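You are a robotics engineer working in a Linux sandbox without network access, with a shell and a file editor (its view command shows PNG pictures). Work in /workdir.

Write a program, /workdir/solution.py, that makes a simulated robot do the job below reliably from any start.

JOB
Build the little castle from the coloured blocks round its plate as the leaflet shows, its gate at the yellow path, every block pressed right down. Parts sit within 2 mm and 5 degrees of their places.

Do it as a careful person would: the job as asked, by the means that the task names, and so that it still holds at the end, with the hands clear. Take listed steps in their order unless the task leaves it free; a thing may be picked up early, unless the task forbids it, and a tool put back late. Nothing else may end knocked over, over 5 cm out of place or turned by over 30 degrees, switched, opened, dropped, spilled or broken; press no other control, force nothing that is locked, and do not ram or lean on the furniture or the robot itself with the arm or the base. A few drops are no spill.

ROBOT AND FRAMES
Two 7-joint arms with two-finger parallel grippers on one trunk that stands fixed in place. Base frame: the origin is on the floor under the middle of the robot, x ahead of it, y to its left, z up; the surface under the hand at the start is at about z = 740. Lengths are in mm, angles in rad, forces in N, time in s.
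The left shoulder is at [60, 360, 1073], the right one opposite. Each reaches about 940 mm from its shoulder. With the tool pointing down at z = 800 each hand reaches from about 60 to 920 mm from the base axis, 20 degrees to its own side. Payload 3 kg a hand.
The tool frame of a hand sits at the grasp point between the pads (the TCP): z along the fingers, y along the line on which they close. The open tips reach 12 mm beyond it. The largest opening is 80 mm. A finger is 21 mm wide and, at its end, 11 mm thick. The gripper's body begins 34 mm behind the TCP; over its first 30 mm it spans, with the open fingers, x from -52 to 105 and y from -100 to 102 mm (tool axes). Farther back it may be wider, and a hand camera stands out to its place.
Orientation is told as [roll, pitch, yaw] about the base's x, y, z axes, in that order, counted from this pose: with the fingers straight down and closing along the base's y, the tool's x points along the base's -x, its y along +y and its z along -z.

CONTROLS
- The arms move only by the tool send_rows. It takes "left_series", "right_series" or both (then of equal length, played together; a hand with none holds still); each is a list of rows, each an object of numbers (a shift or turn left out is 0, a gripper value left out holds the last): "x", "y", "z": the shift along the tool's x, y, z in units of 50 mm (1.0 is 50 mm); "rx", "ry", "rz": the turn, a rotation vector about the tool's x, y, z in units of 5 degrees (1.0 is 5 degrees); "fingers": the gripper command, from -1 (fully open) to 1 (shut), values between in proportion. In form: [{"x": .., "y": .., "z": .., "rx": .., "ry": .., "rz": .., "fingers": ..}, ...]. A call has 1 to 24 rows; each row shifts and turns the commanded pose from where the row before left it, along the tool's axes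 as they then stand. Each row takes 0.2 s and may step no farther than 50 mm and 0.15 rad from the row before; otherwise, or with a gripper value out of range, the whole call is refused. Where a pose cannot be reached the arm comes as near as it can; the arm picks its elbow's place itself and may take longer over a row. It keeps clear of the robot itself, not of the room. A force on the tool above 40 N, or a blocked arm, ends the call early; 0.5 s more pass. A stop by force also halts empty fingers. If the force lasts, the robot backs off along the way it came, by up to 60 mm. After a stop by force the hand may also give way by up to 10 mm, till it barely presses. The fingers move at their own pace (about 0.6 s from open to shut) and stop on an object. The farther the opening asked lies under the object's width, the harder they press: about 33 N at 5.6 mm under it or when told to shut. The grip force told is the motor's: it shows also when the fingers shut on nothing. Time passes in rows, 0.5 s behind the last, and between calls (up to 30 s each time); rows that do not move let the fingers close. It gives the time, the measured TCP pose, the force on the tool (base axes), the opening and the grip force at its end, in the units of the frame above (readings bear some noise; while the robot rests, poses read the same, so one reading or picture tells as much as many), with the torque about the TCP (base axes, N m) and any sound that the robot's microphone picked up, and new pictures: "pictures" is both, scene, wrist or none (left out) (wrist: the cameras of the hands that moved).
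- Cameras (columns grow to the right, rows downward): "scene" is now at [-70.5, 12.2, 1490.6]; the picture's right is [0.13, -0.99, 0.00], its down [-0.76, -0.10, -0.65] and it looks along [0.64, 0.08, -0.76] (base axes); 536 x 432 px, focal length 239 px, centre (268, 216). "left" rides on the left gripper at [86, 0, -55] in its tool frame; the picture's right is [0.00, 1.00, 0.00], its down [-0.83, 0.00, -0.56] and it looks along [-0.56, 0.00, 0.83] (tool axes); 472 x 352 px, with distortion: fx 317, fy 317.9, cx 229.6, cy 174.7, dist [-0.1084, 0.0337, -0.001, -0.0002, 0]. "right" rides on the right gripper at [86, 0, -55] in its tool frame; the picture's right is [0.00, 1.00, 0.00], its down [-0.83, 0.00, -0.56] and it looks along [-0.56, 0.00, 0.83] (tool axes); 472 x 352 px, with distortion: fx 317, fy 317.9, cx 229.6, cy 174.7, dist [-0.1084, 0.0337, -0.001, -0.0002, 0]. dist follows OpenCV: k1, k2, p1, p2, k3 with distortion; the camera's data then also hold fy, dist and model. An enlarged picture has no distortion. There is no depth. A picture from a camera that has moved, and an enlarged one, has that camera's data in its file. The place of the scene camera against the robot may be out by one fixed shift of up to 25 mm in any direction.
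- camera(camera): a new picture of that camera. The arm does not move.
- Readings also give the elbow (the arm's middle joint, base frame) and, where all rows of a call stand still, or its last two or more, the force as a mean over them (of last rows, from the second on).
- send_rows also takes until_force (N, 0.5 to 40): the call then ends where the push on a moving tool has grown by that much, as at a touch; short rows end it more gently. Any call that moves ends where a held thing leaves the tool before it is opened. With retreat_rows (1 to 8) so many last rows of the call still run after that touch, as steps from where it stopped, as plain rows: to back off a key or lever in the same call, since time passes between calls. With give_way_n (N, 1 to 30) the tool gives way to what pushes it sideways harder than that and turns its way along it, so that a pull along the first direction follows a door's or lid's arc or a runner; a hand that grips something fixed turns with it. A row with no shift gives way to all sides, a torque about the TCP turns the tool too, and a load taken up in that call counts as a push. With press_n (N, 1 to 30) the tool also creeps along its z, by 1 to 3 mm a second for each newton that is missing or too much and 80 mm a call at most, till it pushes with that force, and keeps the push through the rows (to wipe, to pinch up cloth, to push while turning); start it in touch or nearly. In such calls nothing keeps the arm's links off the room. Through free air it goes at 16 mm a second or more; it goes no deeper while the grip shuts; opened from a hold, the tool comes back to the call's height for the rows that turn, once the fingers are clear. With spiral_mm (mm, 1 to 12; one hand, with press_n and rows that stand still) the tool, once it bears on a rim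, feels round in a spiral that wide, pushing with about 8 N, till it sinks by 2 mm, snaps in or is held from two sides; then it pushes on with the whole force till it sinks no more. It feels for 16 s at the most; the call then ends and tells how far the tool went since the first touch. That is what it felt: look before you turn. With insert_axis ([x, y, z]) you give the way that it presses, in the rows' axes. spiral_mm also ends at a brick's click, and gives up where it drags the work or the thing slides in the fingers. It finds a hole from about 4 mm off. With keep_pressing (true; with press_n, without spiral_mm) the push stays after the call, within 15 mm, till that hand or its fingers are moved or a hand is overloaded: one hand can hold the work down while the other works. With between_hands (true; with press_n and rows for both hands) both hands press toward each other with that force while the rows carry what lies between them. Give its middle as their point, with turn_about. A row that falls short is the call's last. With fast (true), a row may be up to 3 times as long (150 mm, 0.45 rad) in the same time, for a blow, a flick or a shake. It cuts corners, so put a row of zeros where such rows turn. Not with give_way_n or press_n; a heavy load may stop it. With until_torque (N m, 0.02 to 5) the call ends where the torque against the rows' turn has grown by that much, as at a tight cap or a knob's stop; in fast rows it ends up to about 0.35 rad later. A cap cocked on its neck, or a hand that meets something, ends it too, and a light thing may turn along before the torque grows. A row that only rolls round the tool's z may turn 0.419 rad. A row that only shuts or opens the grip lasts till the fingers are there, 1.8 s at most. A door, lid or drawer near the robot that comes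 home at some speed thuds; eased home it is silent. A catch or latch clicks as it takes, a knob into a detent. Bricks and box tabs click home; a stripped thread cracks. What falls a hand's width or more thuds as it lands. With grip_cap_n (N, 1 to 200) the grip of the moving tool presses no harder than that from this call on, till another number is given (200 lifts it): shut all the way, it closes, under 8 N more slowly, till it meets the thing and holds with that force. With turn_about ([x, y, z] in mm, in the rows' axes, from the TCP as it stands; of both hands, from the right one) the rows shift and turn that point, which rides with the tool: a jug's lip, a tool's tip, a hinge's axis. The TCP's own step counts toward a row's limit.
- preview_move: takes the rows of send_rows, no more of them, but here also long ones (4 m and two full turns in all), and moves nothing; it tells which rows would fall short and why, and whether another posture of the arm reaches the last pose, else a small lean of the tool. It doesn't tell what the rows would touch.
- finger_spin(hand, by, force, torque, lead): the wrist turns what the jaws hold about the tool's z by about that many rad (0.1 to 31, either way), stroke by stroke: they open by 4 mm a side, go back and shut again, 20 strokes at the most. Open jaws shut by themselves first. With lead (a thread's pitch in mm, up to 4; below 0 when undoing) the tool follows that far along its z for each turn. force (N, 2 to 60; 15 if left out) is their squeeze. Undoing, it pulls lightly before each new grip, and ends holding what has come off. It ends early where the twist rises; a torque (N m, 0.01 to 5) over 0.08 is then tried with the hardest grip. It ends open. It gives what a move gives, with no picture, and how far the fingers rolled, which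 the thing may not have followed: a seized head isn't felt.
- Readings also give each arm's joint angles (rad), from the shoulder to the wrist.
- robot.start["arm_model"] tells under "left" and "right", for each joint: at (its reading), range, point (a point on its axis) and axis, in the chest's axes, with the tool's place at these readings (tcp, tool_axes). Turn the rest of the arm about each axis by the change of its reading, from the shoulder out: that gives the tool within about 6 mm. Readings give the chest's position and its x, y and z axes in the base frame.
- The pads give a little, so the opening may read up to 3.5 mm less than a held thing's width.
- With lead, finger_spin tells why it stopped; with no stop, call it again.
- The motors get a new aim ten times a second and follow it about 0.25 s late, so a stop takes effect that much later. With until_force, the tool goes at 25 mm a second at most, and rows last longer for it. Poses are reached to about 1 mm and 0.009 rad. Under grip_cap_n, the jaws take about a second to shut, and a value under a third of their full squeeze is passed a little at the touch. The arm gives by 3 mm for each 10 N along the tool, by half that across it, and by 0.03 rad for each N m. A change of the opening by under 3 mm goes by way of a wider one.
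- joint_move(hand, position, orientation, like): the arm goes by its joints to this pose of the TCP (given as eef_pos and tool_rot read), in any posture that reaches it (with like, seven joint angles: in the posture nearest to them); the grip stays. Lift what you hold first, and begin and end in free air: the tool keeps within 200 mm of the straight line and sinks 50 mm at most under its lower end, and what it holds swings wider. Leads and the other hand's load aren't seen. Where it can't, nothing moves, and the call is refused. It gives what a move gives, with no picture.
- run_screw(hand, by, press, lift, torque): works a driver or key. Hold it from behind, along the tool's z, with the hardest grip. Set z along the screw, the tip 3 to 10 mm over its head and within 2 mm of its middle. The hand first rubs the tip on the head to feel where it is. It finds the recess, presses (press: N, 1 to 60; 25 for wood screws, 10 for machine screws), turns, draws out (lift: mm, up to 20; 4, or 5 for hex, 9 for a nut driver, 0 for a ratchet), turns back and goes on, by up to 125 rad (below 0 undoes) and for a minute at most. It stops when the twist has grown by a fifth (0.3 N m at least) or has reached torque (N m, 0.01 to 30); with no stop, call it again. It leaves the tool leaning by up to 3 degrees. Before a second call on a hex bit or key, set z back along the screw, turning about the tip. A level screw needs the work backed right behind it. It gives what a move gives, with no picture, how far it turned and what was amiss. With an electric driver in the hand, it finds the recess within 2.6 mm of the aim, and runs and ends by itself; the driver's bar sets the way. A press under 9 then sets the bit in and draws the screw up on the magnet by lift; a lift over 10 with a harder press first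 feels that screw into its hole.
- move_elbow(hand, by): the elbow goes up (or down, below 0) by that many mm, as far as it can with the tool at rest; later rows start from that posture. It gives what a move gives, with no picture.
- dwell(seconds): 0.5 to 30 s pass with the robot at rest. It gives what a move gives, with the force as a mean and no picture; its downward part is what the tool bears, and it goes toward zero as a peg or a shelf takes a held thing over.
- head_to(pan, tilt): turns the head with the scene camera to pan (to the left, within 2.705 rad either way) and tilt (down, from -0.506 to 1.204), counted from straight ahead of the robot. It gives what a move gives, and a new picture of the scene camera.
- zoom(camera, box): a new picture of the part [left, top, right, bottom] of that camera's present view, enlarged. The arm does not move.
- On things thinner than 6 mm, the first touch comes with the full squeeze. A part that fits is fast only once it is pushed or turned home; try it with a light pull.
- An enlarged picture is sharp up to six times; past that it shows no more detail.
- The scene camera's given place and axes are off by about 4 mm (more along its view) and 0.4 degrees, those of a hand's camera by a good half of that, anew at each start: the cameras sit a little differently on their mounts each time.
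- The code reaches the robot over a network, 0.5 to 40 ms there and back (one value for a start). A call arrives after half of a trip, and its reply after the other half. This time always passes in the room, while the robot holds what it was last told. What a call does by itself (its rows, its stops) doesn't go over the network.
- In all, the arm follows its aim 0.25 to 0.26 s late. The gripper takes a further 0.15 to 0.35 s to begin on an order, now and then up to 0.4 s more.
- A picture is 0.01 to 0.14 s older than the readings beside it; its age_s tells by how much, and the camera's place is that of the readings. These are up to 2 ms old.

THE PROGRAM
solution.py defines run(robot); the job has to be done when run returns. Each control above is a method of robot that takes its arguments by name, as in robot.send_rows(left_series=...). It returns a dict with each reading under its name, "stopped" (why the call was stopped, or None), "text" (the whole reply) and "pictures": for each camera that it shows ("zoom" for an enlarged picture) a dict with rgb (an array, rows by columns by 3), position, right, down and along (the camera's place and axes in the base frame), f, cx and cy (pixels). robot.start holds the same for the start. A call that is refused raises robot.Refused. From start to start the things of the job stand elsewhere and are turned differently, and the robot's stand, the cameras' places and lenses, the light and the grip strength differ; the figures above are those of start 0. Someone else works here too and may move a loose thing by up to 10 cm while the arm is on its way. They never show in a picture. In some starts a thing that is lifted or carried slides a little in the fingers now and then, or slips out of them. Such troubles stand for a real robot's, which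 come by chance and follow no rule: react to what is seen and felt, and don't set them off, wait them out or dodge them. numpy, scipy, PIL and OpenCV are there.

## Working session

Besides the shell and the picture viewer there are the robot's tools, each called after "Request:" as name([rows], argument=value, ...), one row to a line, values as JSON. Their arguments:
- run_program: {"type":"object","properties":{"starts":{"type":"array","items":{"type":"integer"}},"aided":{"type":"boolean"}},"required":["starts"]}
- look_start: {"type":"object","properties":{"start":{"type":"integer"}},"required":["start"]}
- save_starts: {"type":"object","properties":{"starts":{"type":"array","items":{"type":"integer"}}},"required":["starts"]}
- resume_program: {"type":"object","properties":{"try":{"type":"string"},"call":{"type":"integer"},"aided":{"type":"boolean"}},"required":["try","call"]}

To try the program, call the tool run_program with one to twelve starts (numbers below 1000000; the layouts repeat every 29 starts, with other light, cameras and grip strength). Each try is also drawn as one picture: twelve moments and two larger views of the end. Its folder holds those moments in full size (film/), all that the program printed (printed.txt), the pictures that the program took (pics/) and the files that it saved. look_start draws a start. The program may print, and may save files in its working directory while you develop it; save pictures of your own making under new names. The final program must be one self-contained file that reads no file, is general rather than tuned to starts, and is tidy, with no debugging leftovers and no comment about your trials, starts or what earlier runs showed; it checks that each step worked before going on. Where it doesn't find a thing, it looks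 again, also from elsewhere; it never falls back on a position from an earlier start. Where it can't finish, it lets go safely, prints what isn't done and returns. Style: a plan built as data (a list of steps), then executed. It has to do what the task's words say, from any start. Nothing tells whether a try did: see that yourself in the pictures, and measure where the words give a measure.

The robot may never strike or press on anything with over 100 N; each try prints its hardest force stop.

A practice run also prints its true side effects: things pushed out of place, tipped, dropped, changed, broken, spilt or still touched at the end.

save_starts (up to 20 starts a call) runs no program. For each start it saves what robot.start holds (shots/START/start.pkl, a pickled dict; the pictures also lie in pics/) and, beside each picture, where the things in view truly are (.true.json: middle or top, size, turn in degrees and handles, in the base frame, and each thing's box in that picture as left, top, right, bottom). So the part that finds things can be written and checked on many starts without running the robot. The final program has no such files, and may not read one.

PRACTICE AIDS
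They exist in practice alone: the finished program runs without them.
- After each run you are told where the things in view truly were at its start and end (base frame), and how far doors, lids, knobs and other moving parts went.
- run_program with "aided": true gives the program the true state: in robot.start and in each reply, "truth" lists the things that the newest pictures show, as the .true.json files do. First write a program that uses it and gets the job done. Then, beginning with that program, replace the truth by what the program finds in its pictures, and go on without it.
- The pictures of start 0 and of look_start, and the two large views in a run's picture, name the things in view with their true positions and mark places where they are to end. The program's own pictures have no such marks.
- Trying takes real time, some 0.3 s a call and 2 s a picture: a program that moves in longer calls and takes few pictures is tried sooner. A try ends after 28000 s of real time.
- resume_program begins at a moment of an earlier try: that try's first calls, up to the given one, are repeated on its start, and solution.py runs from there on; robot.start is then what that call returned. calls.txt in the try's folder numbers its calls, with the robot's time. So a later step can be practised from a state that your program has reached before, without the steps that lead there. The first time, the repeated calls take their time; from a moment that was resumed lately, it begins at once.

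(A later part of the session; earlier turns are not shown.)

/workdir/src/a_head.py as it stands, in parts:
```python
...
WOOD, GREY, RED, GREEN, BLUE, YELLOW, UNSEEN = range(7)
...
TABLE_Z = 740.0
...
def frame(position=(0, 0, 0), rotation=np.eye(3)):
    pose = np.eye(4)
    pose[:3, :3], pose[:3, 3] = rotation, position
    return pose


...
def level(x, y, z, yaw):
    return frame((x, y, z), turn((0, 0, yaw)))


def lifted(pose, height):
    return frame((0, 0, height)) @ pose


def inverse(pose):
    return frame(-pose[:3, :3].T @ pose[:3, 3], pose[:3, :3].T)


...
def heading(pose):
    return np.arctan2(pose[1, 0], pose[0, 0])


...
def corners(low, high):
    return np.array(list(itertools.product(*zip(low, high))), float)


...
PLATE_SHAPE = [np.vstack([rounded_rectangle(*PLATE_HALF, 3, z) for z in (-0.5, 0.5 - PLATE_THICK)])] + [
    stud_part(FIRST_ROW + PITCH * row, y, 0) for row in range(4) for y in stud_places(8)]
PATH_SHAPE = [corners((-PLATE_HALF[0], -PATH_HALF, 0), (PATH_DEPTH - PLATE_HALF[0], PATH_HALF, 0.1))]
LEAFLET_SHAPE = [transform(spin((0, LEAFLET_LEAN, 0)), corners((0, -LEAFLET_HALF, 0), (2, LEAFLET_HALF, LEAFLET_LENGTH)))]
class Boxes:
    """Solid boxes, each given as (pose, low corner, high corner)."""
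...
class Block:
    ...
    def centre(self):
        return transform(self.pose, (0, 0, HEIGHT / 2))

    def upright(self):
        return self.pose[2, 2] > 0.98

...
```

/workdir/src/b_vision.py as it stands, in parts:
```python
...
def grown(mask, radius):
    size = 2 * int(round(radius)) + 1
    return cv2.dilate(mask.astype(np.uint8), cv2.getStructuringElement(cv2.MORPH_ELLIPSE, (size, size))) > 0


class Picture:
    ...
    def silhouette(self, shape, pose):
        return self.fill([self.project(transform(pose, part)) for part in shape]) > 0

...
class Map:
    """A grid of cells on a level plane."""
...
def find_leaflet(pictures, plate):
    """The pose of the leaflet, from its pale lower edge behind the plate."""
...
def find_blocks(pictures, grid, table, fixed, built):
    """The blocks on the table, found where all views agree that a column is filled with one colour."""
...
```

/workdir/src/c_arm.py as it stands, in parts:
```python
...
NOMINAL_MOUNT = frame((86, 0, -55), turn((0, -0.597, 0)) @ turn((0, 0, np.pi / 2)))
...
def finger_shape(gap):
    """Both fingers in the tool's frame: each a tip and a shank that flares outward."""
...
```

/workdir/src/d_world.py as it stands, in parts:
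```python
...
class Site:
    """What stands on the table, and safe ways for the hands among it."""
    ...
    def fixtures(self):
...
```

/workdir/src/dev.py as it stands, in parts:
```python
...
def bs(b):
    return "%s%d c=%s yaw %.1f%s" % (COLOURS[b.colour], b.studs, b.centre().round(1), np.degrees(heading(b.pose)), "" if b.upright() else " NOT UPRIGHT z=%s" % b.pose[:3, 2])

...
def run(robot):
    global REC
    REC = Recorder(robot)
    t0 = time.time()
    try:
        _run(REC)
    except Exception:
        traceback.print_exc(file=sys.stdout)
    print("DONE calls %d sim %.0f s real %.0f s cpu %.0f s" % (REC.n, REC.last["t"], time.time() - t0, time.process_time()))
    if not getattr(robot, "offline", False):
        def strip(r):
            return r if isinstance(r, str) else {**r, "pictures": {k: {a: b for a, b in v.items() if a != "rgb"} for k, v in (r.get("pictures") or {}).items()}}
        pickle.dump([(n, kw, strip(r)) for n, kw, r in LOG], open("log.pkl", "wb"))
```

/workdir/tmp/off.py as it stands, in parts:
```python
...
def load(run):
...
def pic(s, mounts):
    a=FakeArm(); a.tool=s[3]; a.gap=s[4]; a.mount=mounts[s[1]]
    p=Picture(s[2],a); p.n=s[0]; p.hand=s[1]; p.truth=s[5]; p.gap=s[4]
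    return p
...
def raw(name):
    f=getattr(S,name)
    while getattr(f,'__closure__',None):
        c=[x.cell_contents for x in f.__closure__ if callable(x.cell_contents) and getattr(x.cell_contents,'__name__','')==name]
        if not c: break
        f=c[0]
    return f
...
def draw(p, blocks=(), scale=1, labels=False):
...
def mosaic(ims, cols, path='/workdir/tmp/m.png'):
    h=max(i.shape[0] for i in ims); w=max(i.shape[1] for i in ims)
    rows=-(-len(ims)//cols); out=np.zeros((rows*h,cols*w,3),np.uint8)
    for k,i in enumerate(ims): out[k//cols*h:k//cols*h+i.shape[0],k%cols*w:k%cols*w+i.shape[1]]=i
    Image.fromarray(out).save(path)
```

View /workdir/tmp/m.png

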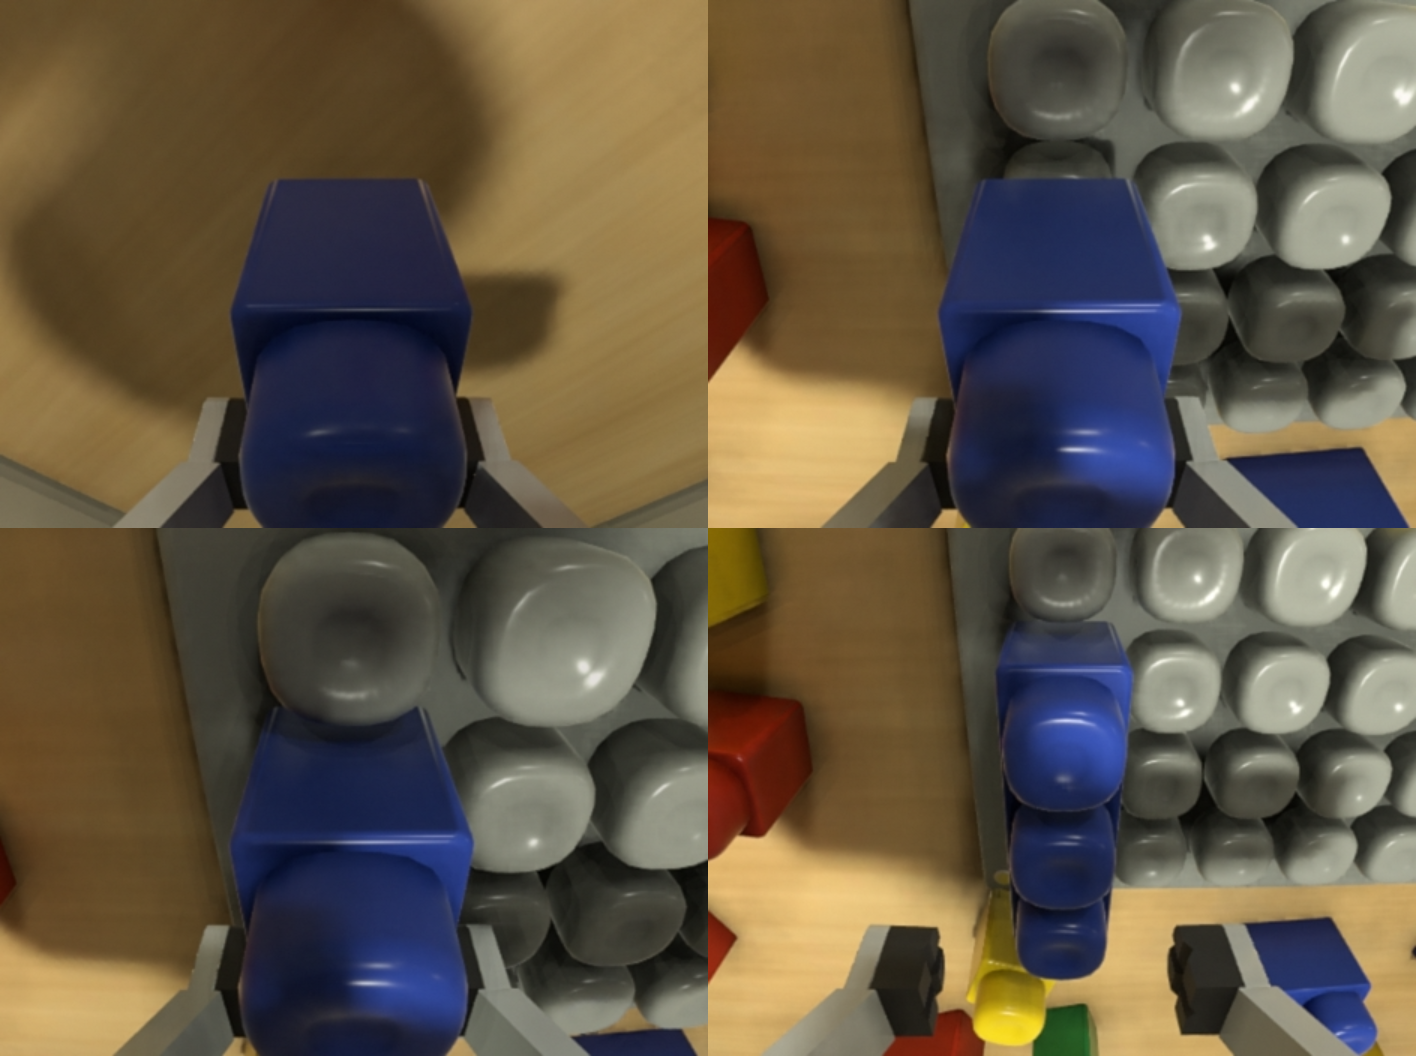

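View /workdir/tmp/m2.png

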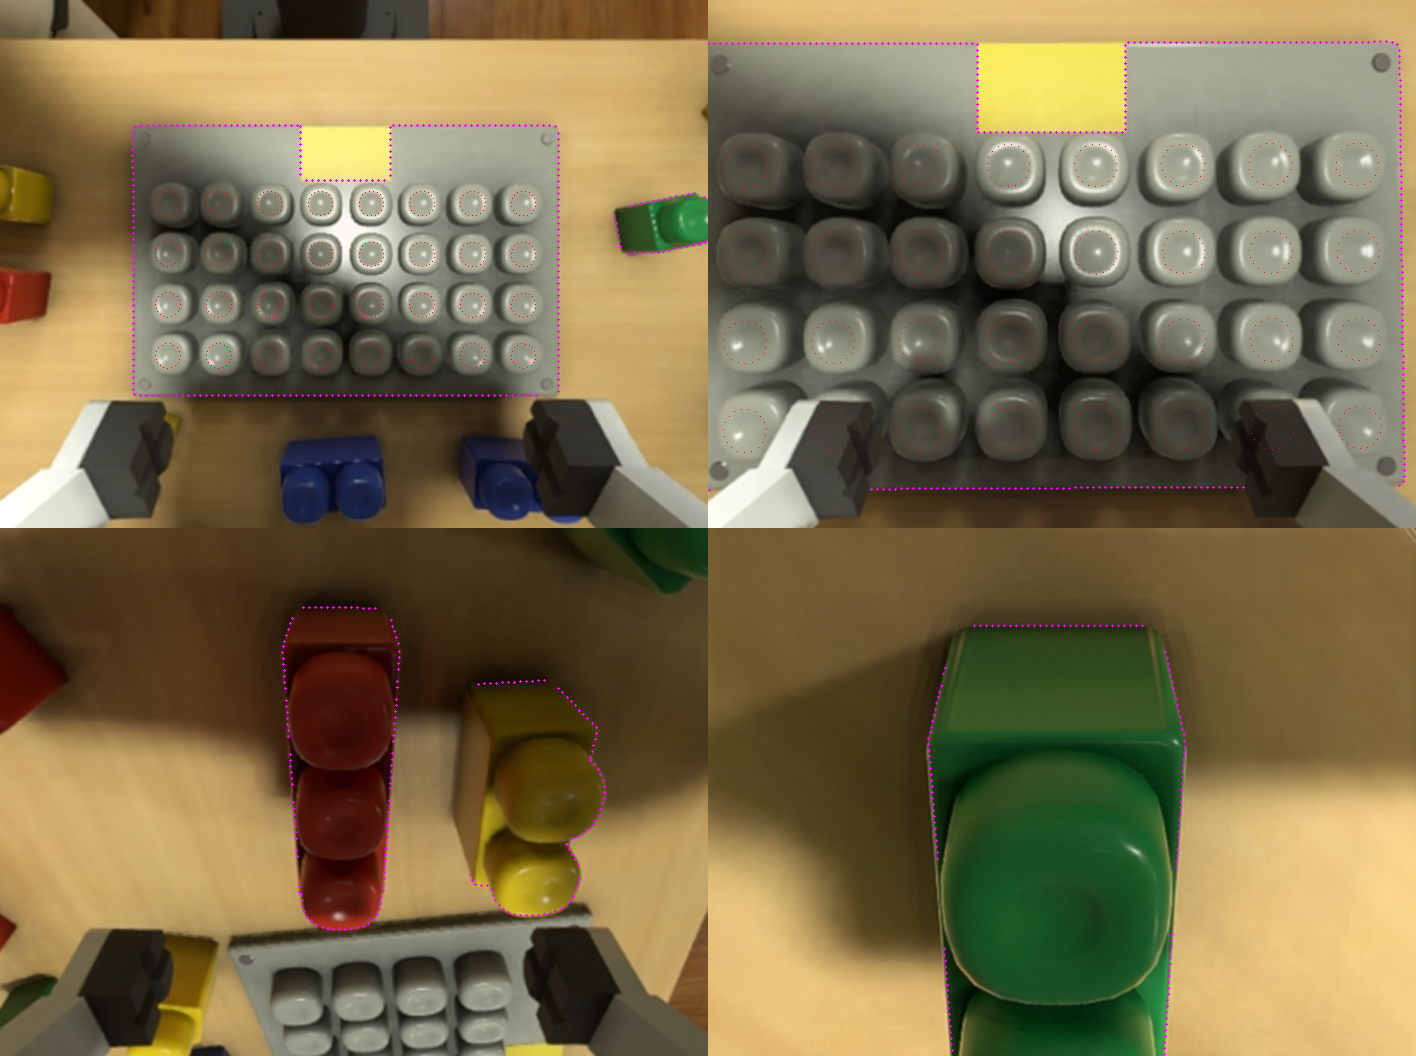

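```bash
cd /workdir; sed -i 's/if not getattr(robot, "offline", False):/if type(robot).__name__ != "Offline":/' src/dev.py; cd tmp; rm m.png m2.png; cat >> off.py <<'EOF'
import json
def files(run):
    """shots from the picture files alone (camera's own pose)"""
    out=[]
    for f in sorted(glob.glob(f'/workdir/runs/{run}/pics/*.png')):
        n,h=f.split('/')[-1][:-4].split('_')
        if int(n)==0 or h not in('left','right'): continue
        d=json.load(open(f[:-3]+'json')); d['rgb']=np.array(Image.open(f).convert('RGB'))
        R=np.c_[d['right'],d['down'],d['along']]; u,_,vt=np.linalg.svd(R)
        out.append((int(n),h,d,frame(d['position'],u@vt)@inverse(NOMINAL_MOUNT),80,None))
    return out
def calib_files(sh, xy):
    nom={'left':NOMINAL_MOUNT,'right':NOMINAL_MOUNT}
    al=[[pic(s,nom) for s in sh[1:9] if s[1]==h] for h in ('left','right')]
    pl,m=raw('calibrate')(al,level(*xy,749,0))
    return pl,dict(zip(('left','right'),m))
PLATES={0:(488,40),3:(488,-160),4:(588,-60),11:(588,-60),15:(588,-10),19:(588,-110)}
EOF
cat > t2.py <<'EOF'
from off import *
sh=files('014_start0'); pl,m=calib_files(sh,PLATES[0]); print(pl[:3,3])
ps=[pic(s,m) for s in sh]
print([p.n for p in ps])
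ims=[]
for p in ps[9:15]: ims+= [draw(p), draw(p,labels=True)]
mosaic(ims,4)
mosaic([np.array(Image.open(f).convert('RGB')) for f in sorted(glob.glob('/workdir/runs/014_*/pics/*zoom.png'))],3,'/workdir/tmp/m2.png')
EOF
python3 t2.py && python3 -c "
from PIL import Image; print(Image.open('/workdir/tmp/m2.png').size)"
```

```text
[488.06  39.39 749.24]
[7, 9, 12, 16, 19, 25, 27, 31, 34, 40, 42, 44, 47, 51, 53, 55, 58]
(1608, 864)
```

View /workdir/tmp/m.png

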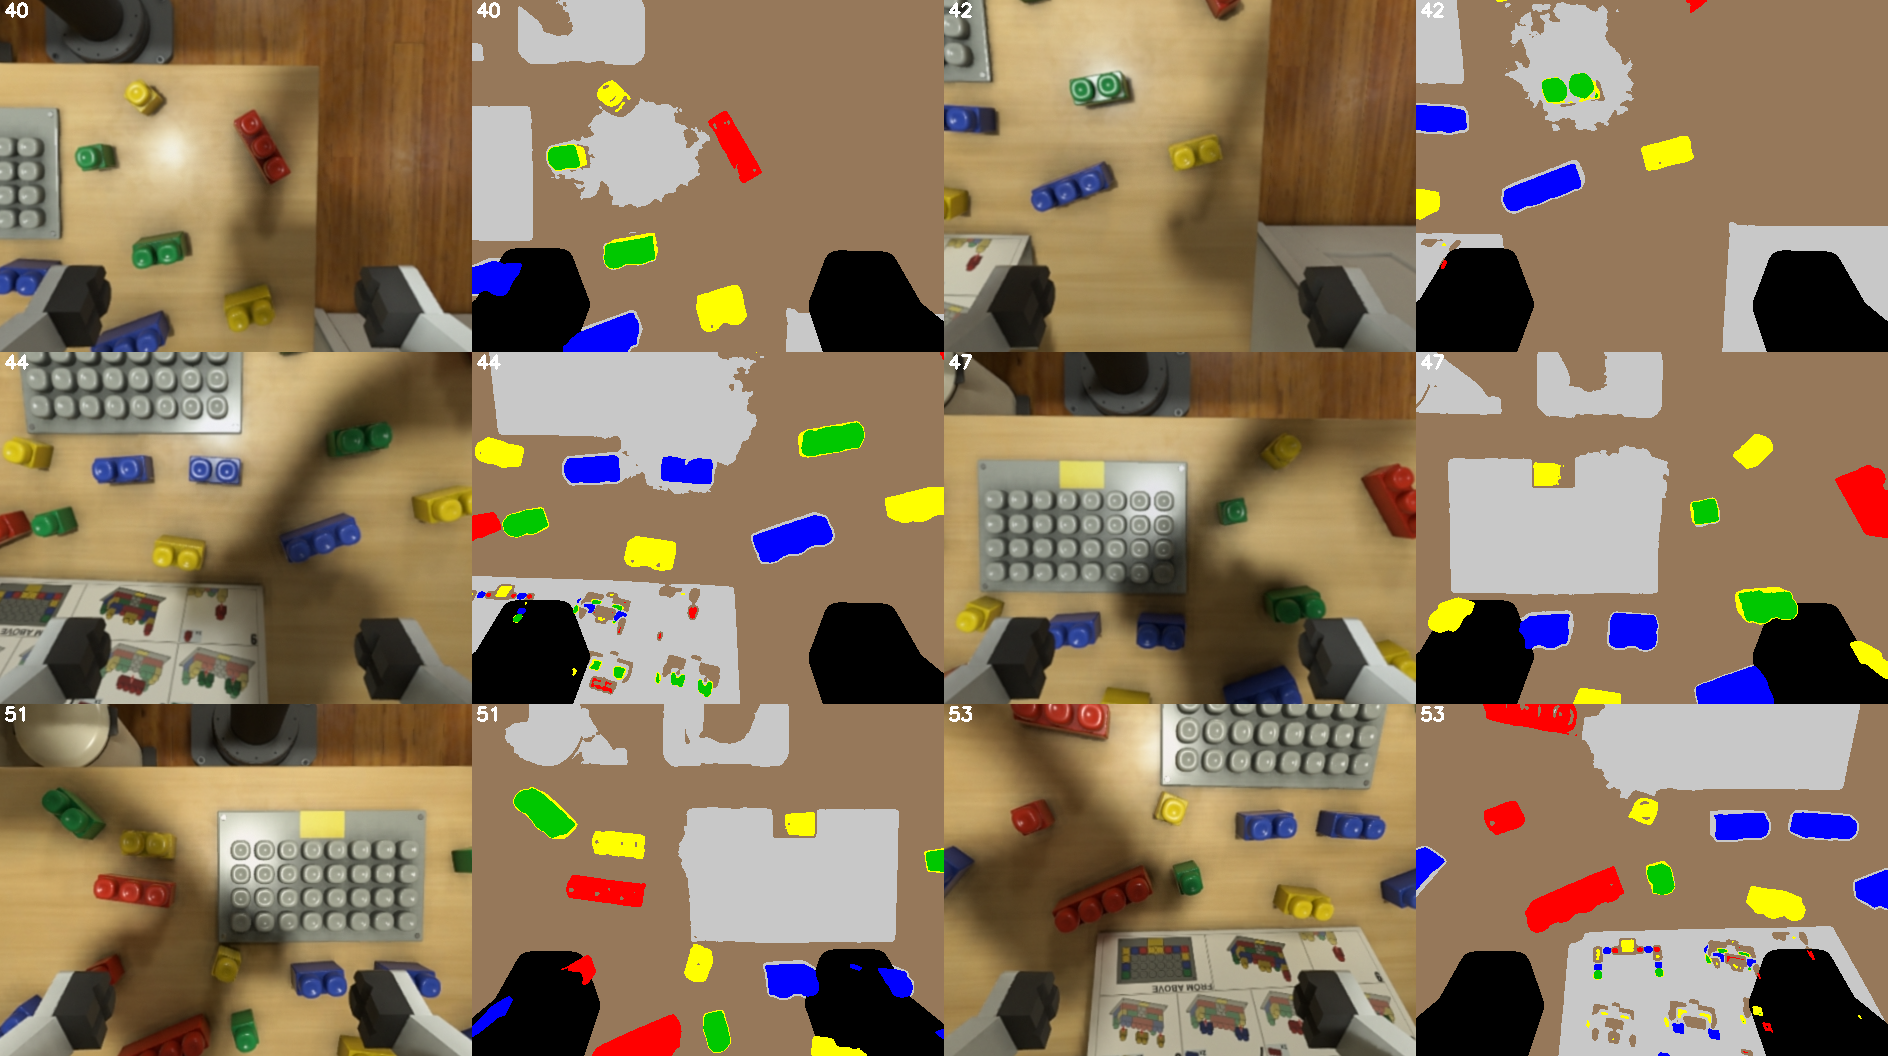

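View /workdir/tmp/m2.png

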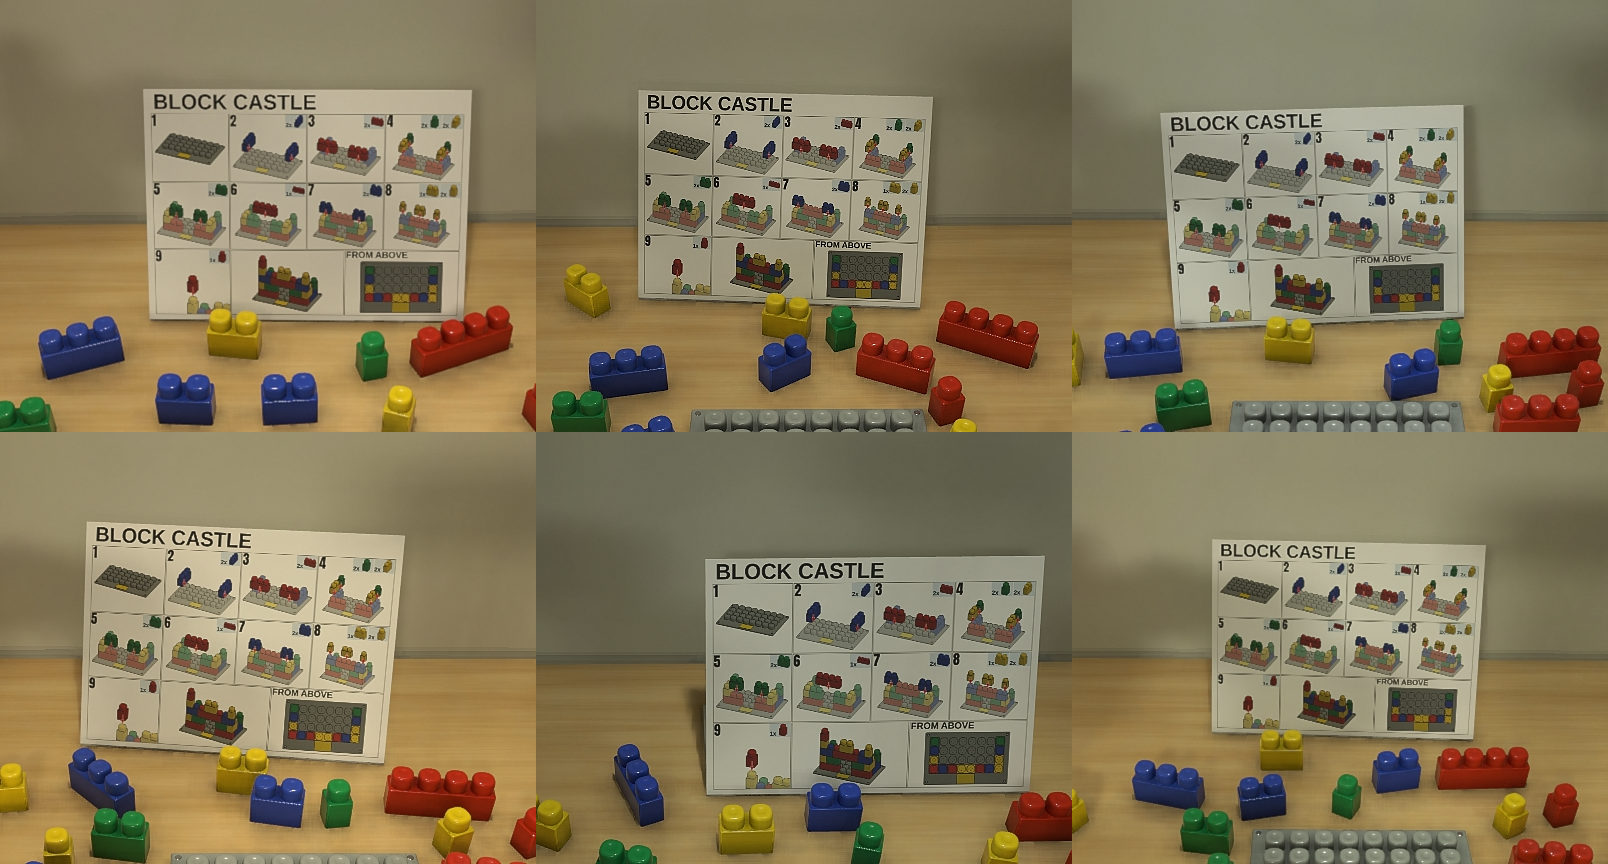

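```bash
cd /workdir/tmp; cat > t3.py <<'EOF'
from off import *
import os
def truth(n):
    seen={}
    for f in glob.glob(f'/workdir/shots/{n}/pics/*.true.json'):
        for t in json.load(open(f))['things']:
            if 'block' in t['name']: seen[tuple(t['centre'])]=t
    return list(seen.values())
def data(n):
    sh=files(f'014_start{n}'); pl,m=calib_files(sh,PLATES[n])
    return pl,[pic(s,m) for s in sh]
def site_for(pl,leaf):
    s=Site.__new__(Site); s.plate=pl; s.leaflet=leaf; s.built=[]; s.loose=[]; return s
if __name__=='__main__':
  if len(sys.argv)>2:
    om=S.match
    def mm(b,p,o=()):
        r=om(b,p,o); print('      try',bs(b),len(p),np.round(r,2)); return r
    S.match=mm
  for n in map(int,sys.argv[1].split(',')):
    pl,ps=data(n); ps=ps[9:]
    t=time.time(); leaf=find_leaflet(ps,pl); t1=time.time()
    s=site_for(pl,leaf)
    grid=Map(pl[:2,3]-(280,680),pl[:2,3]+(480,680),3.0)
    bl=find_blocks(ps,grid,TABLE_Z,Boxes(s.fixtures()),[])
    print(n,'leaflet',leaf[:3,3],np.degrees(heading(leaf)).round(1),'found',len(bl),'%.1f %.1f s'%(t1-t,time.time()-t1))
    worst=0
    for t in truth(n):
        b=min(bl,key=lambda b:np.linalg.norm(b.centre()-t['centre'])); d=np.linalg.norm(b.centre()-t['centre'])
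        per=90 if b.studs==1 else 180
        dy=(np.degrees(heading(b.pose))-t['yaw']+per/2)%per-per/2
        if d>3 or abs(dy)>3 or round(t['size'][0]/33)!=b.studs or not b.upright(): print('   BAD',t['name'],t['centre'],t['yaw'],'->',bs(b),round(d,1))
        else: worst=max(worst,d)
    print('   worst',round(worst,1))
EOF
python3 t3.py 0 v 2>&1 | grep -v "NOT UP.*xx" | awk 'NR<60' | cut -c1-150
```

```text
      try red1 c=[ 727.3 -179.9  769. ] yaw 111.7 2 [3322.15    0.92    0.48 2759.27]
      try red3 c=[ 736.9 -202.2  769. ] yaw 113.1 2 [8690.55    0.9     0.13 6753.27]
      try red4 c=[ 730.5 -187.2  769. ] yaw 113.1 2 [11220.28     0.89     0.    8308.3 ]
      try red1 c=[ 743.4 -184.7  756.2] yaw 113.4 NOT UPRIGHT z=[0.92 0.4  0.  ] 2 [3470.6     0.75    0.41 1112.49]
      try red1 c=[ 728.2 -169.7  756.2] yaw -170.1 NOT UPRIGHT z=[-0.17  0.98  0.  ] 2 [4665.12    0.97    0.51 4349.28]
      try red1 c=[ 719.5 -186.6  756.2] yaw -74.5 NOT UPRIGHT z=[-0.96 -0.27  0.  ] 2 [3390.54    0.71    0.42  688.13]
      try red1 c=[ 732.1 -194.9  756.2] yaw 8.2 NOT UPRIGHT z=[ 0.14 -0.99  0.  ] 2 [4599.62    0.96    0.51 4179.01]
      try red1 c=[ 722.3 -183.8  769. ] yaw 110.4 NOT UPRIGHT z=[ 0.  0. -1.] 2 [3545.2     0.92    0.45 2935.08]
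      try red1 c=[ 722.3 -183.8  769. ] yaw -159.6 NOT UPRIGHT z=[-0.  0. -1.] 2 [3545.2     0.92    0.45 2935.08]
      try red1 c=[ 722.3 -183.8  769. ] yaw -69.6 NOT UPRIGHT z=[-0. -0. -1.] 2 [3545.2     0.92    0.45 2935.08]
      try red1 c=[ 722.3 -183.8  769. ] yaw 20.4 NOT UPRIGHT z=[ 0. -0. -1.] 2 [3545.2     0.92    0.45 2935.08]
      try red3 c=[ 748.1 -195.8  756.2] yaw 112.9 NOT UPRIGHT z=[0.92 0.39 0.  ] 2 [9131.41    0.71    0.16 1597.49]
      try red3 c=[ 727.9 -203.9  756.2] yaw -66.7 NOT UPRIGHT z=[-0.92 -0.4   0.  ] 2 [8855.69    0.68    0.15  575.34]
      try red3 c=[ 729.2 -199.8  769. ] yaw 113.3 NOT UPRIGHT z=[ 0.  0. -1.] 2 [9056.05    0.89    0.14 6785.83]
      try red3 c=[ 729.2 -199.8  769. ] yaw -66.7 NOT UPRIGHT z=[-0. -0. -1.] 2 [9056.05    0.89    0.14 6785.83]
      try red3 c=[ 726.5 -179.6  789.2] yaw 113.7 NOT UPRIGHT z=[-0.4   0.92  0.  ] 2 [ 5487.7      0.62     0.34 -1143.31]
      try red3 c=[ 724.1 -182.   789.2] yaw -175.4 NOT UPRIGHT z=[-1.   -0.08  0.  ] 2 [ 4272.18     0.52     0.32 -3661.37]
      try red3 c=[ 730.9 -196.2  789.2] yaw -74.9 NOT UPRIGHT z=[ 0.26 -0.97  0.  ] 2 [5684.36    0.65    0.34 -441.13]
      try red3 c=[ 743.2 -184.2  789.2] yaw 22.5 NOT UPRIGHT z=[0.92 0.38 0.  ] 2 [ 4054.53     0.49     0.31 -4498.87]
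      try red4 c=[ 742.2 -181.9  756.2] yaw 113.1 NOT UPRIGHT z=[0.92 0.39 0.  ] 2 [11747.68     0.69     0.04  1174.48]
      try red4 c=[ 721.4 -189.8  756.2] yaw -66.6 NOT UPRIGHT z=[-0.92 -0.4   0.  ] 2 [11286.7      0.66     0.04  -421.58]
      try red4 c=[ 724.6 -189.3  769. ] yaw 113.3 NOT UPRIGHT z=[ 0.  0. -1.] 2 [11114.16     0.83     0.    6548.46]
      try red4 c=[ 724.6 -189.3  769. ] yaw -66.7 NOT UPRIGHT z=[-0. -0. -1.] 2 [11114.16     0.83     0.    6548.46]
      try red4 c=[ 726.9 -180.5  805.7] yaw 114.0 NOT UPRIGHT z=[-0.41  0.91  0.  ] 2 [ 5167.03     0.46     0.29 -6980.13]
      try red4 c=[ 725.  -184.2  805.7] yaw -179.4 NOT UPRIGHT z=[-1.   -0.01  0.  ] 2 [ 4257.76     0.42     0.28 -7705.17]
      try red4 c=[ 730.9 -196.1  805.7] yaw -75.8 NOT UPRIGHT z=[ 0.25 -0.97  0.  ] 2 [ 5322.91     0.48     0.27 -6261.51]
      try red4 c=[ 742.7 -183.1  805.7] yaw 22.6 NOT UPRIGHT z=[0.92 0.38 0.  ] 2 [ 3827.89     0.37     0.28 -8939.06]
      try red1 c=[454.6 479.1 769. ] yaw 125.4 1 [1065.31    0.86    0.35  718.72]
      try red3 c=[448.7 475.2 769. ] yaw 30.8 1 [2876.13    0.78    0.   1284.15]
      try red4 c=[434.7 466.8 769. ] yaw 30.9 1 [ 2865.93     0.58     0.   -1221.51]
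      try red1 c=[466.7 489.1 756.2] yaw 126.2 NOT UPRIGHT z=[0.81 0.59 0.  ] 1 [1750.25    0.86    0.17 1183.65]
      try red1 c=[445.  489.3 756.2] yaw -142.5 NOT UPRIGHT z=[-0.61  0.79  0.  ] 1 [1096.17    0.55    0.3  -667.74]
      try red1 c=[443.7 473.  756.2] yaw -58.2 NOT UPRIGHT z=[-0.85 -0.53  0.  ] 1 [1796.38    0.87    0.28 1279.27]
      try red1 c=[460.3 467.3 756.2] yaw 29.6 NOT UPRIGHT z=[ 0.49 -0.87  0.  ] 1 [1085.1     0.55    0.28 -713.07]
      try red1 c=[457.4 479.1 769. ] yaw 134.0 NOT UPRIGHT z=[ 0.  0. -1.] 1 [1128.15    0.82    0.36  631.62]
      try red1 c=[457.4 479.1 769. ] yaw -136.0 NOT UPRIGHT z=[-0.  0. -1.] 1 [1128.15    0.82    0.36  631.62]
      try red1 c=[457.4 479.1 769. ] yaw -46.0 NOT UPRIGHT z=[-0. -0. -1.] 1 [1128.15    0.82    0.36  631.62]
      try red1 c=[457.4 479.1 769. ] yaw 44.0 NOT UPRIGHT z=[ 0. -0. -1.] 1 [1128.15    0.82    0.36  631.62]
      try red3 c=[455.4 464.5 756.2] yaw 30.9 NOT UPRIGHT z=[ 0.51 -0.86  0.  ] 1 [ 3055.93     0.51     0.   -2781.11]
      try red3 c=[441.  488.7 756.2] yaw -149.2 NOT UPRIGHT z=[-0.51  0.86  0.  ] 1 [ 3044.26     0.51     0.   -2735.79]
      try red3 c=[449.9 477.5 769. ] yaw 31.1 NOT UPRIGHT z=[ 0. -0. -1.] 1 [2876.89    0.7     0.    406.3 ]
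      try red3 c=[449.9 477.5 769. ] yaw -148.9 NOT UPRIGHT z=[-0.  0. -1.] 1 [2876.89    0.7     0.    406.3 ]
      try red3 c=[450.7 495.  789.2] yaw 124.5 NOT UPRIGHT z=[-0.57  0.82  0.  ] 1 [ 1118.34     0.43     0.25 -1829.71]
      try red3 c=[445.6 473.2 789.2] yaw -140.3 NOT UPRIGHT z=[-0.77 -0.64  0.  ] 1 [1857.31    0.69    0.24  224.73]
      try red3 c=[457.2 473.5 789.2] yaw -52.5 NOT UPRIGHT z=[ 0.61 -0.79  0.  ] 1 [ 1120.53     0.45     0.25 -1604.54]
      try red3 c=[459.  484.  789.2] yaw 31.6 NOT UPRIGHT z=[0.85 0.52 0.  ] 1 [1739.52    0.65    0.17  -94.52]
      try red4 c=[441.8 456.3 756.2] yaw 30.9 NOT UPRIGHT z=[ 0.51 -0.86  0.  ] 1 [ 3045.7      0.38     0.   -6753.  ]
      try red4 c=[427.3 481.  756.2] yaw -149.8 NOT UPRIGHT z=[-0.5   0.86  0.  ] 1 [ 3034.01     0.38     0.   -6780.88]
      try red4 c=[442.7 471.7 769. ] yaw 29.4 NOT UPRIGHT z=[ 0. -0. -1.] 1 [ 2871.77     0.52     0.   -2387.99]
      try red4 c=[442.7 471.7 769. ] yaw -150.6 NOT UPRIGHT z=[-0.  0. -1.] 1 [ 2871.77     0.52     0.   -2387.99]
      try red4 c=[447.2 492.  805.7] yaw 123.1 NOT UPRIGHT z=[-0.55  0.84  0.  ] 1 [ 1092.73     0.38     0.22 -2544.63]
      try red4 c=[437.5 468.9 805.7] yaw -144.4 NOT UPRIGHT z=[-0.81 -0.58  0.  ] 1 [1757.95    0.57    0.13 -865.31]
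      try red4 c=[457.2 473.5 805.7] yaw -52.5 NOT UPRIGHT z=[ 0.61 -0.79  0.  ] 1 [ 1109.74     0.4      0.23 -2227.11]
      try red4 c=[456.2 480.5 805.7] yaw 26.3 NOT UPRIGHT z=[0.9  0.44 0.  ] 1 [1774.69    0.57    0.14 -849.96]
      try green1 c=[ 390.3 -315.2  769. ] yaw 137.6 2 [2852.82    0.95    0.2  2538.48]
      try green2 c=[ 401.9 -303.1  769. ] yaw 46.2 2 [4759.13    0.93    0.   4013.15]
      try green1 c=[703.5 -71.2 769. ] yaw 103.8 3 [4373.81    0.92    0.   3607.39]
      try green2 c=[719.2 -66.7 769. ] yaw 15.8 3 [ 4449.03     0.46     0.   -6150.77]
      try green1 c=[464.3 248.7 769. ] yaw 100.4 2 [2169.43    0.87    0.   1528.42]
```

```bash
cd /workdir/tmp; cat > t4.py <<'EOF'
from t3 import *
ORDER=[(BLUE,3),(BLUE,3),(RED,3),(RED,3),(YELLOW,2),(YELLOW,2),(GREEN,1),(GREEN,1),(GREEN,2),(GREEN,2),(RED,4),(BLUE,2),(BLUE,2),(YELLOW,1),(YELLOW,1),(YELLOW,2),(RED,1)]
def tblocks(n):
    th=json.load(open(f'/workdir/shots/{n}/pics/000_scene.true.json'))['things']
    return [Block(c,k,level(*t['centre'][:2],740,np.radians(t['yaw']))) for (c,k),t in zip(ORDER,th)]
if __name__=='__main__':
  out={}
  for n in PLATES:
    pl,ps=data(n); bl=tblocks(n); leaf=find_leaflet(ps[9:],pl)
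    for p in ps:
        rgb=cv2.GaussianBlur(p.rgb,(0,0),0.7)
        fing=grown(p.silhouette(finger_shape(83),p.tool),25)
        sil=[p.silhouette(b.shape,b.pose) for b in bl]
        for i,b in enumerate(bl):
            oth=np.any([s for j,s in enumerate(sil) if j!=i],0)
            m=~grown(~sil[i],2)&~fing&~grown(oth,2)
            out.setdefault((n,p.hand,b.colour),[]).append(rgb[m])
        tab=p.silhouette([corners((-120,-380,0),(200,380,0.1))],lifted(pl,-9))
        plm=p.silhouette(PLATE_SHAPE,pl)
        m=tab&~fing&~grown(np.any(sil,0)|plm|p.silhouette(LEAFLET_SHAPE,leaf)|(p.labels==RED),6)
        out.setdefault((n,p.hand,WOOD),[]).append(rgb[m][::7])
        m=~grown(~plm,4)&~fing&~grown(np.any(sil,0)|p.silhouette(PATH_SHAPE,pl),6)
        out.setdefault((n,p.hand,GREY),[]).append(rgb[m][::7])
  out={k:np.vstack(v) for k,v in out.items()}
  pickle.dump(out,open('pix.pkl','wb'))
  for c in (WOOD,GREY,RED,YELLOW,GREEN,BLUE):
    print('class',c)
    for k,v in out.items():
        if k[2]!=c: continue
        hsv=cv2.cvtColor(v[None]/255,cv2.COLOR_RGB2HSV)[0]; h=(hsv[:,0]+60)%360-60
        print('  ',k[:2],len(v),'hue',np.percentile(h,[0.2,2,10,50,90,98,99.8]).round(0),'sat',np.percentile(hsv[:,1],[0.2,2,10,50,90,98,99.8]).round(2))
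EOF
python3 t4.py | awk 'NR%2==1 || /class/'
```

```text
class 0
   (0, 'right') 37784 hue [31. 33. 36. 39. 40. 40. 44.] sat [0.16 0.32 0.42 0.48 0.57 0.62 0.67]
   (3, 'left') 25603 hue [37. 38. 40. 41. 43. 44. 48.] sat [0.15 0.27 0.38 0.45 0.5  0.61 0.67]
   (4, 'left') 35703 hue [36. 37. 39. 42. 44. 46. 52.] sat [0.2  0.32 0.43 0.49 0.57 0.66 0.68]
   (11, 'left') 34034 hue [35. 36. 38. 40. 41. 42. 44.] sat [0.22 0.33 0.43 0.49 0.57 0.63 0.68]
   (15, 'left') 35680 hue [34. 36. 38. 40. 41. 42. 42.] sat [0.16 0.27 0.39 0.45 0.54 0.61 0.65]
   (19, 'left') 34780 hue [34. 36. 38. 41. 42. 44. 59.] sat [0.15 0.3  0.42 0.48 0.56 0.64 0.67]
class 1
   (0, 'left') 40145 hue [ 46.  52.  58.  79.  88.  98. 207.] sat [0.01 0.04 0.07 0.09 0.16 0.23 0.36]
   (3, 'right') 44729 hue [ 59.  85. 103. 150. 163. 175. 187.] sat [0.08 0.09 0.1  0.11 0.14 0.2  0.31]
   (4, 'right') 39926 hue [48. 53. 59. 69. 75. 81. 85.] sat [0.11 0.13 0.16 0.19 0.27 0.38 0.57]
   (11, 'right') 39796 hue [ 50.  61.  70.  90. 101. 117. 131.] sat [0.04 0.06 0.08 0.11 0.17 0.23 0.36]
   (15, 'right') 39150 hue [ 52.  60.  71. 100. 119. 148. 164.] sat [0.04 0.05 0.06 0.09 0.16 0.23 0.39]
   (19, 'right') 39341 hue [ 49.  59.  67.  84.  93. 103. 123.] sat [0.01 0.06 0.09 0.12 0.17 0.25 0.39]
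class 2
   (0, 'right') 22978 hue [ 5.  7.  7. 10. 17. 23. 29.] sat [0.36 0.49 0.65 0.83 0.92 0.97 0.99]
   (3, 'left') 10555 hue [ 5.  6.  7.  9. 17. 26. 31.] sat [0.43 0.55 0.65 0.83 0.91 0.94 0.98]
   (4, 'left') 12993 hue [ 7.  8.  9. 11. 17. 23. 27.] sat [0.51 0.6  0.74 0.88 0.93 0.95 0.97]
   (11, 'left') 19476 hue [ 4.  7.  8. 10. 14. 22. 28.] sat [0.54 0.65 0.77 0.88 0.93 0.96 0.99]
   (15, 'left') 10813 hue [ 5.  6.  7.  9. 14. 19. 23.] sat [0.48 0.59 0.7  0.85 0.9  0.93 0.96]
   (19, 'left') 19466 hue [ 7.  8.  8. 12. 19. 25. 31.] sat [0.46 0.6  0.73 0.83 0.9  0.94 0.98]
class 5
   (0, 'left') 21356 hue [40. 43. 45. 49. 52. 53. 53.] sat [0.5  0.63 0.73 0.86 0.92 0.96 1.  ]
   (3, 'right') 30450 hue [42. 46. 50. 54. 57. 58. 59.] sat [0.34 0.47 0.67 0.83 0.9  0.96 1.  ]
   (4, 'right') 18420 hue [37. 38. 44. 48. 51. 52. 52.] sat [0.48 0.64 0.77 0.89 0.96 0.98 1.  ]
   (11, 'right') 17906 hue [40. 43. 46. 50. 53. 54. 54.] sat [0.4  0.53 0.69 0.83 0.91 0.95 0.98]
   (15, 'right') 23602 hue [36. 40. 44. 50. 53. 53. 54.] sat [0.53 0.63 0.73 0.85 0.93 0.98 1.  ]
   (19, 'right') 21268 hue [39. 42. 44. 50. 54. 57. 60.] sat [0.43 0.61 0.72 0.86 0.92 0.97 1.  ]
class 3
   (0, 'right') 11615 hue [ 51.  67.  80. 113. 133. 136. 139.] sat [0.19 0.33 0.5  0.59 0.7  0.75 0.86]
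   (3, 'left') 17147 hue [ 51.  63.  79. 127. 137. 138. 139.] sat [0.26 0.38 0.47 0.61 0.76 0.81 0.92]
   (4, 'left') 26373 hue [ 53.  64.  86. 127. 136. 137. 138.] sat [0.35 0.44 0.51 0.62 0.75 0.81 0.95]
   (11, 'left') 12027 hue [ 50.  64.  83. 123. 134. 136. 138.] sat [0.17 0.32 0.45 0.61 0.74 0.83 0.94]
   (15, 'left') 18402 hue [ 50.  66.  84. 124. 138. 139. 141.] sat [0.32 0.4  0.48 0.59 0.73 0.8  0.93]
   (19, 'left') 22108 hue [ 52.  62.  83. 124. 135. 136. 137.] sat [0.22 0.41 0.49 0.58 0.71 0.76 0.85]
class 4
   (0, 'left') 41790 hue [-55. -19. 227. 229. 245. 275. 296.] sat [0.11 0.13 0.25 0.62 0.71 0.79 0.87]
   (3, 'right') 26086 hue [-38.  35. 226. 227. 233. 249. 282.] sat [0.03 0.09 0.29 0.65 0.75 0.83 0.93]
   (4, 'right') 27543 hue [-53. -14. 224. 227. 239. 263. 293.] sat [0.08 0.11 0.22 0.53 0.67 0.75 0.83]
   (11, 'right') 34032 hue [-54.  -0. 226. 229. 241. 267. 294.] sat [0.08 0.1  0.22 0.57 0.7  0.77 0.84]
   (15, 'right') 28373 hue [-55. -12. 227. 228. 244. 270. 294.] sat [0.06 0.1  0.21 0.59 0.71 0.77 0.85]
   (19, 'right') 18861 hue [-49.  10. 226. 228. 240. 256. 288.] sat [0.06 0.11 0.27 0.61 0.7  0.79 0.9 ]
```

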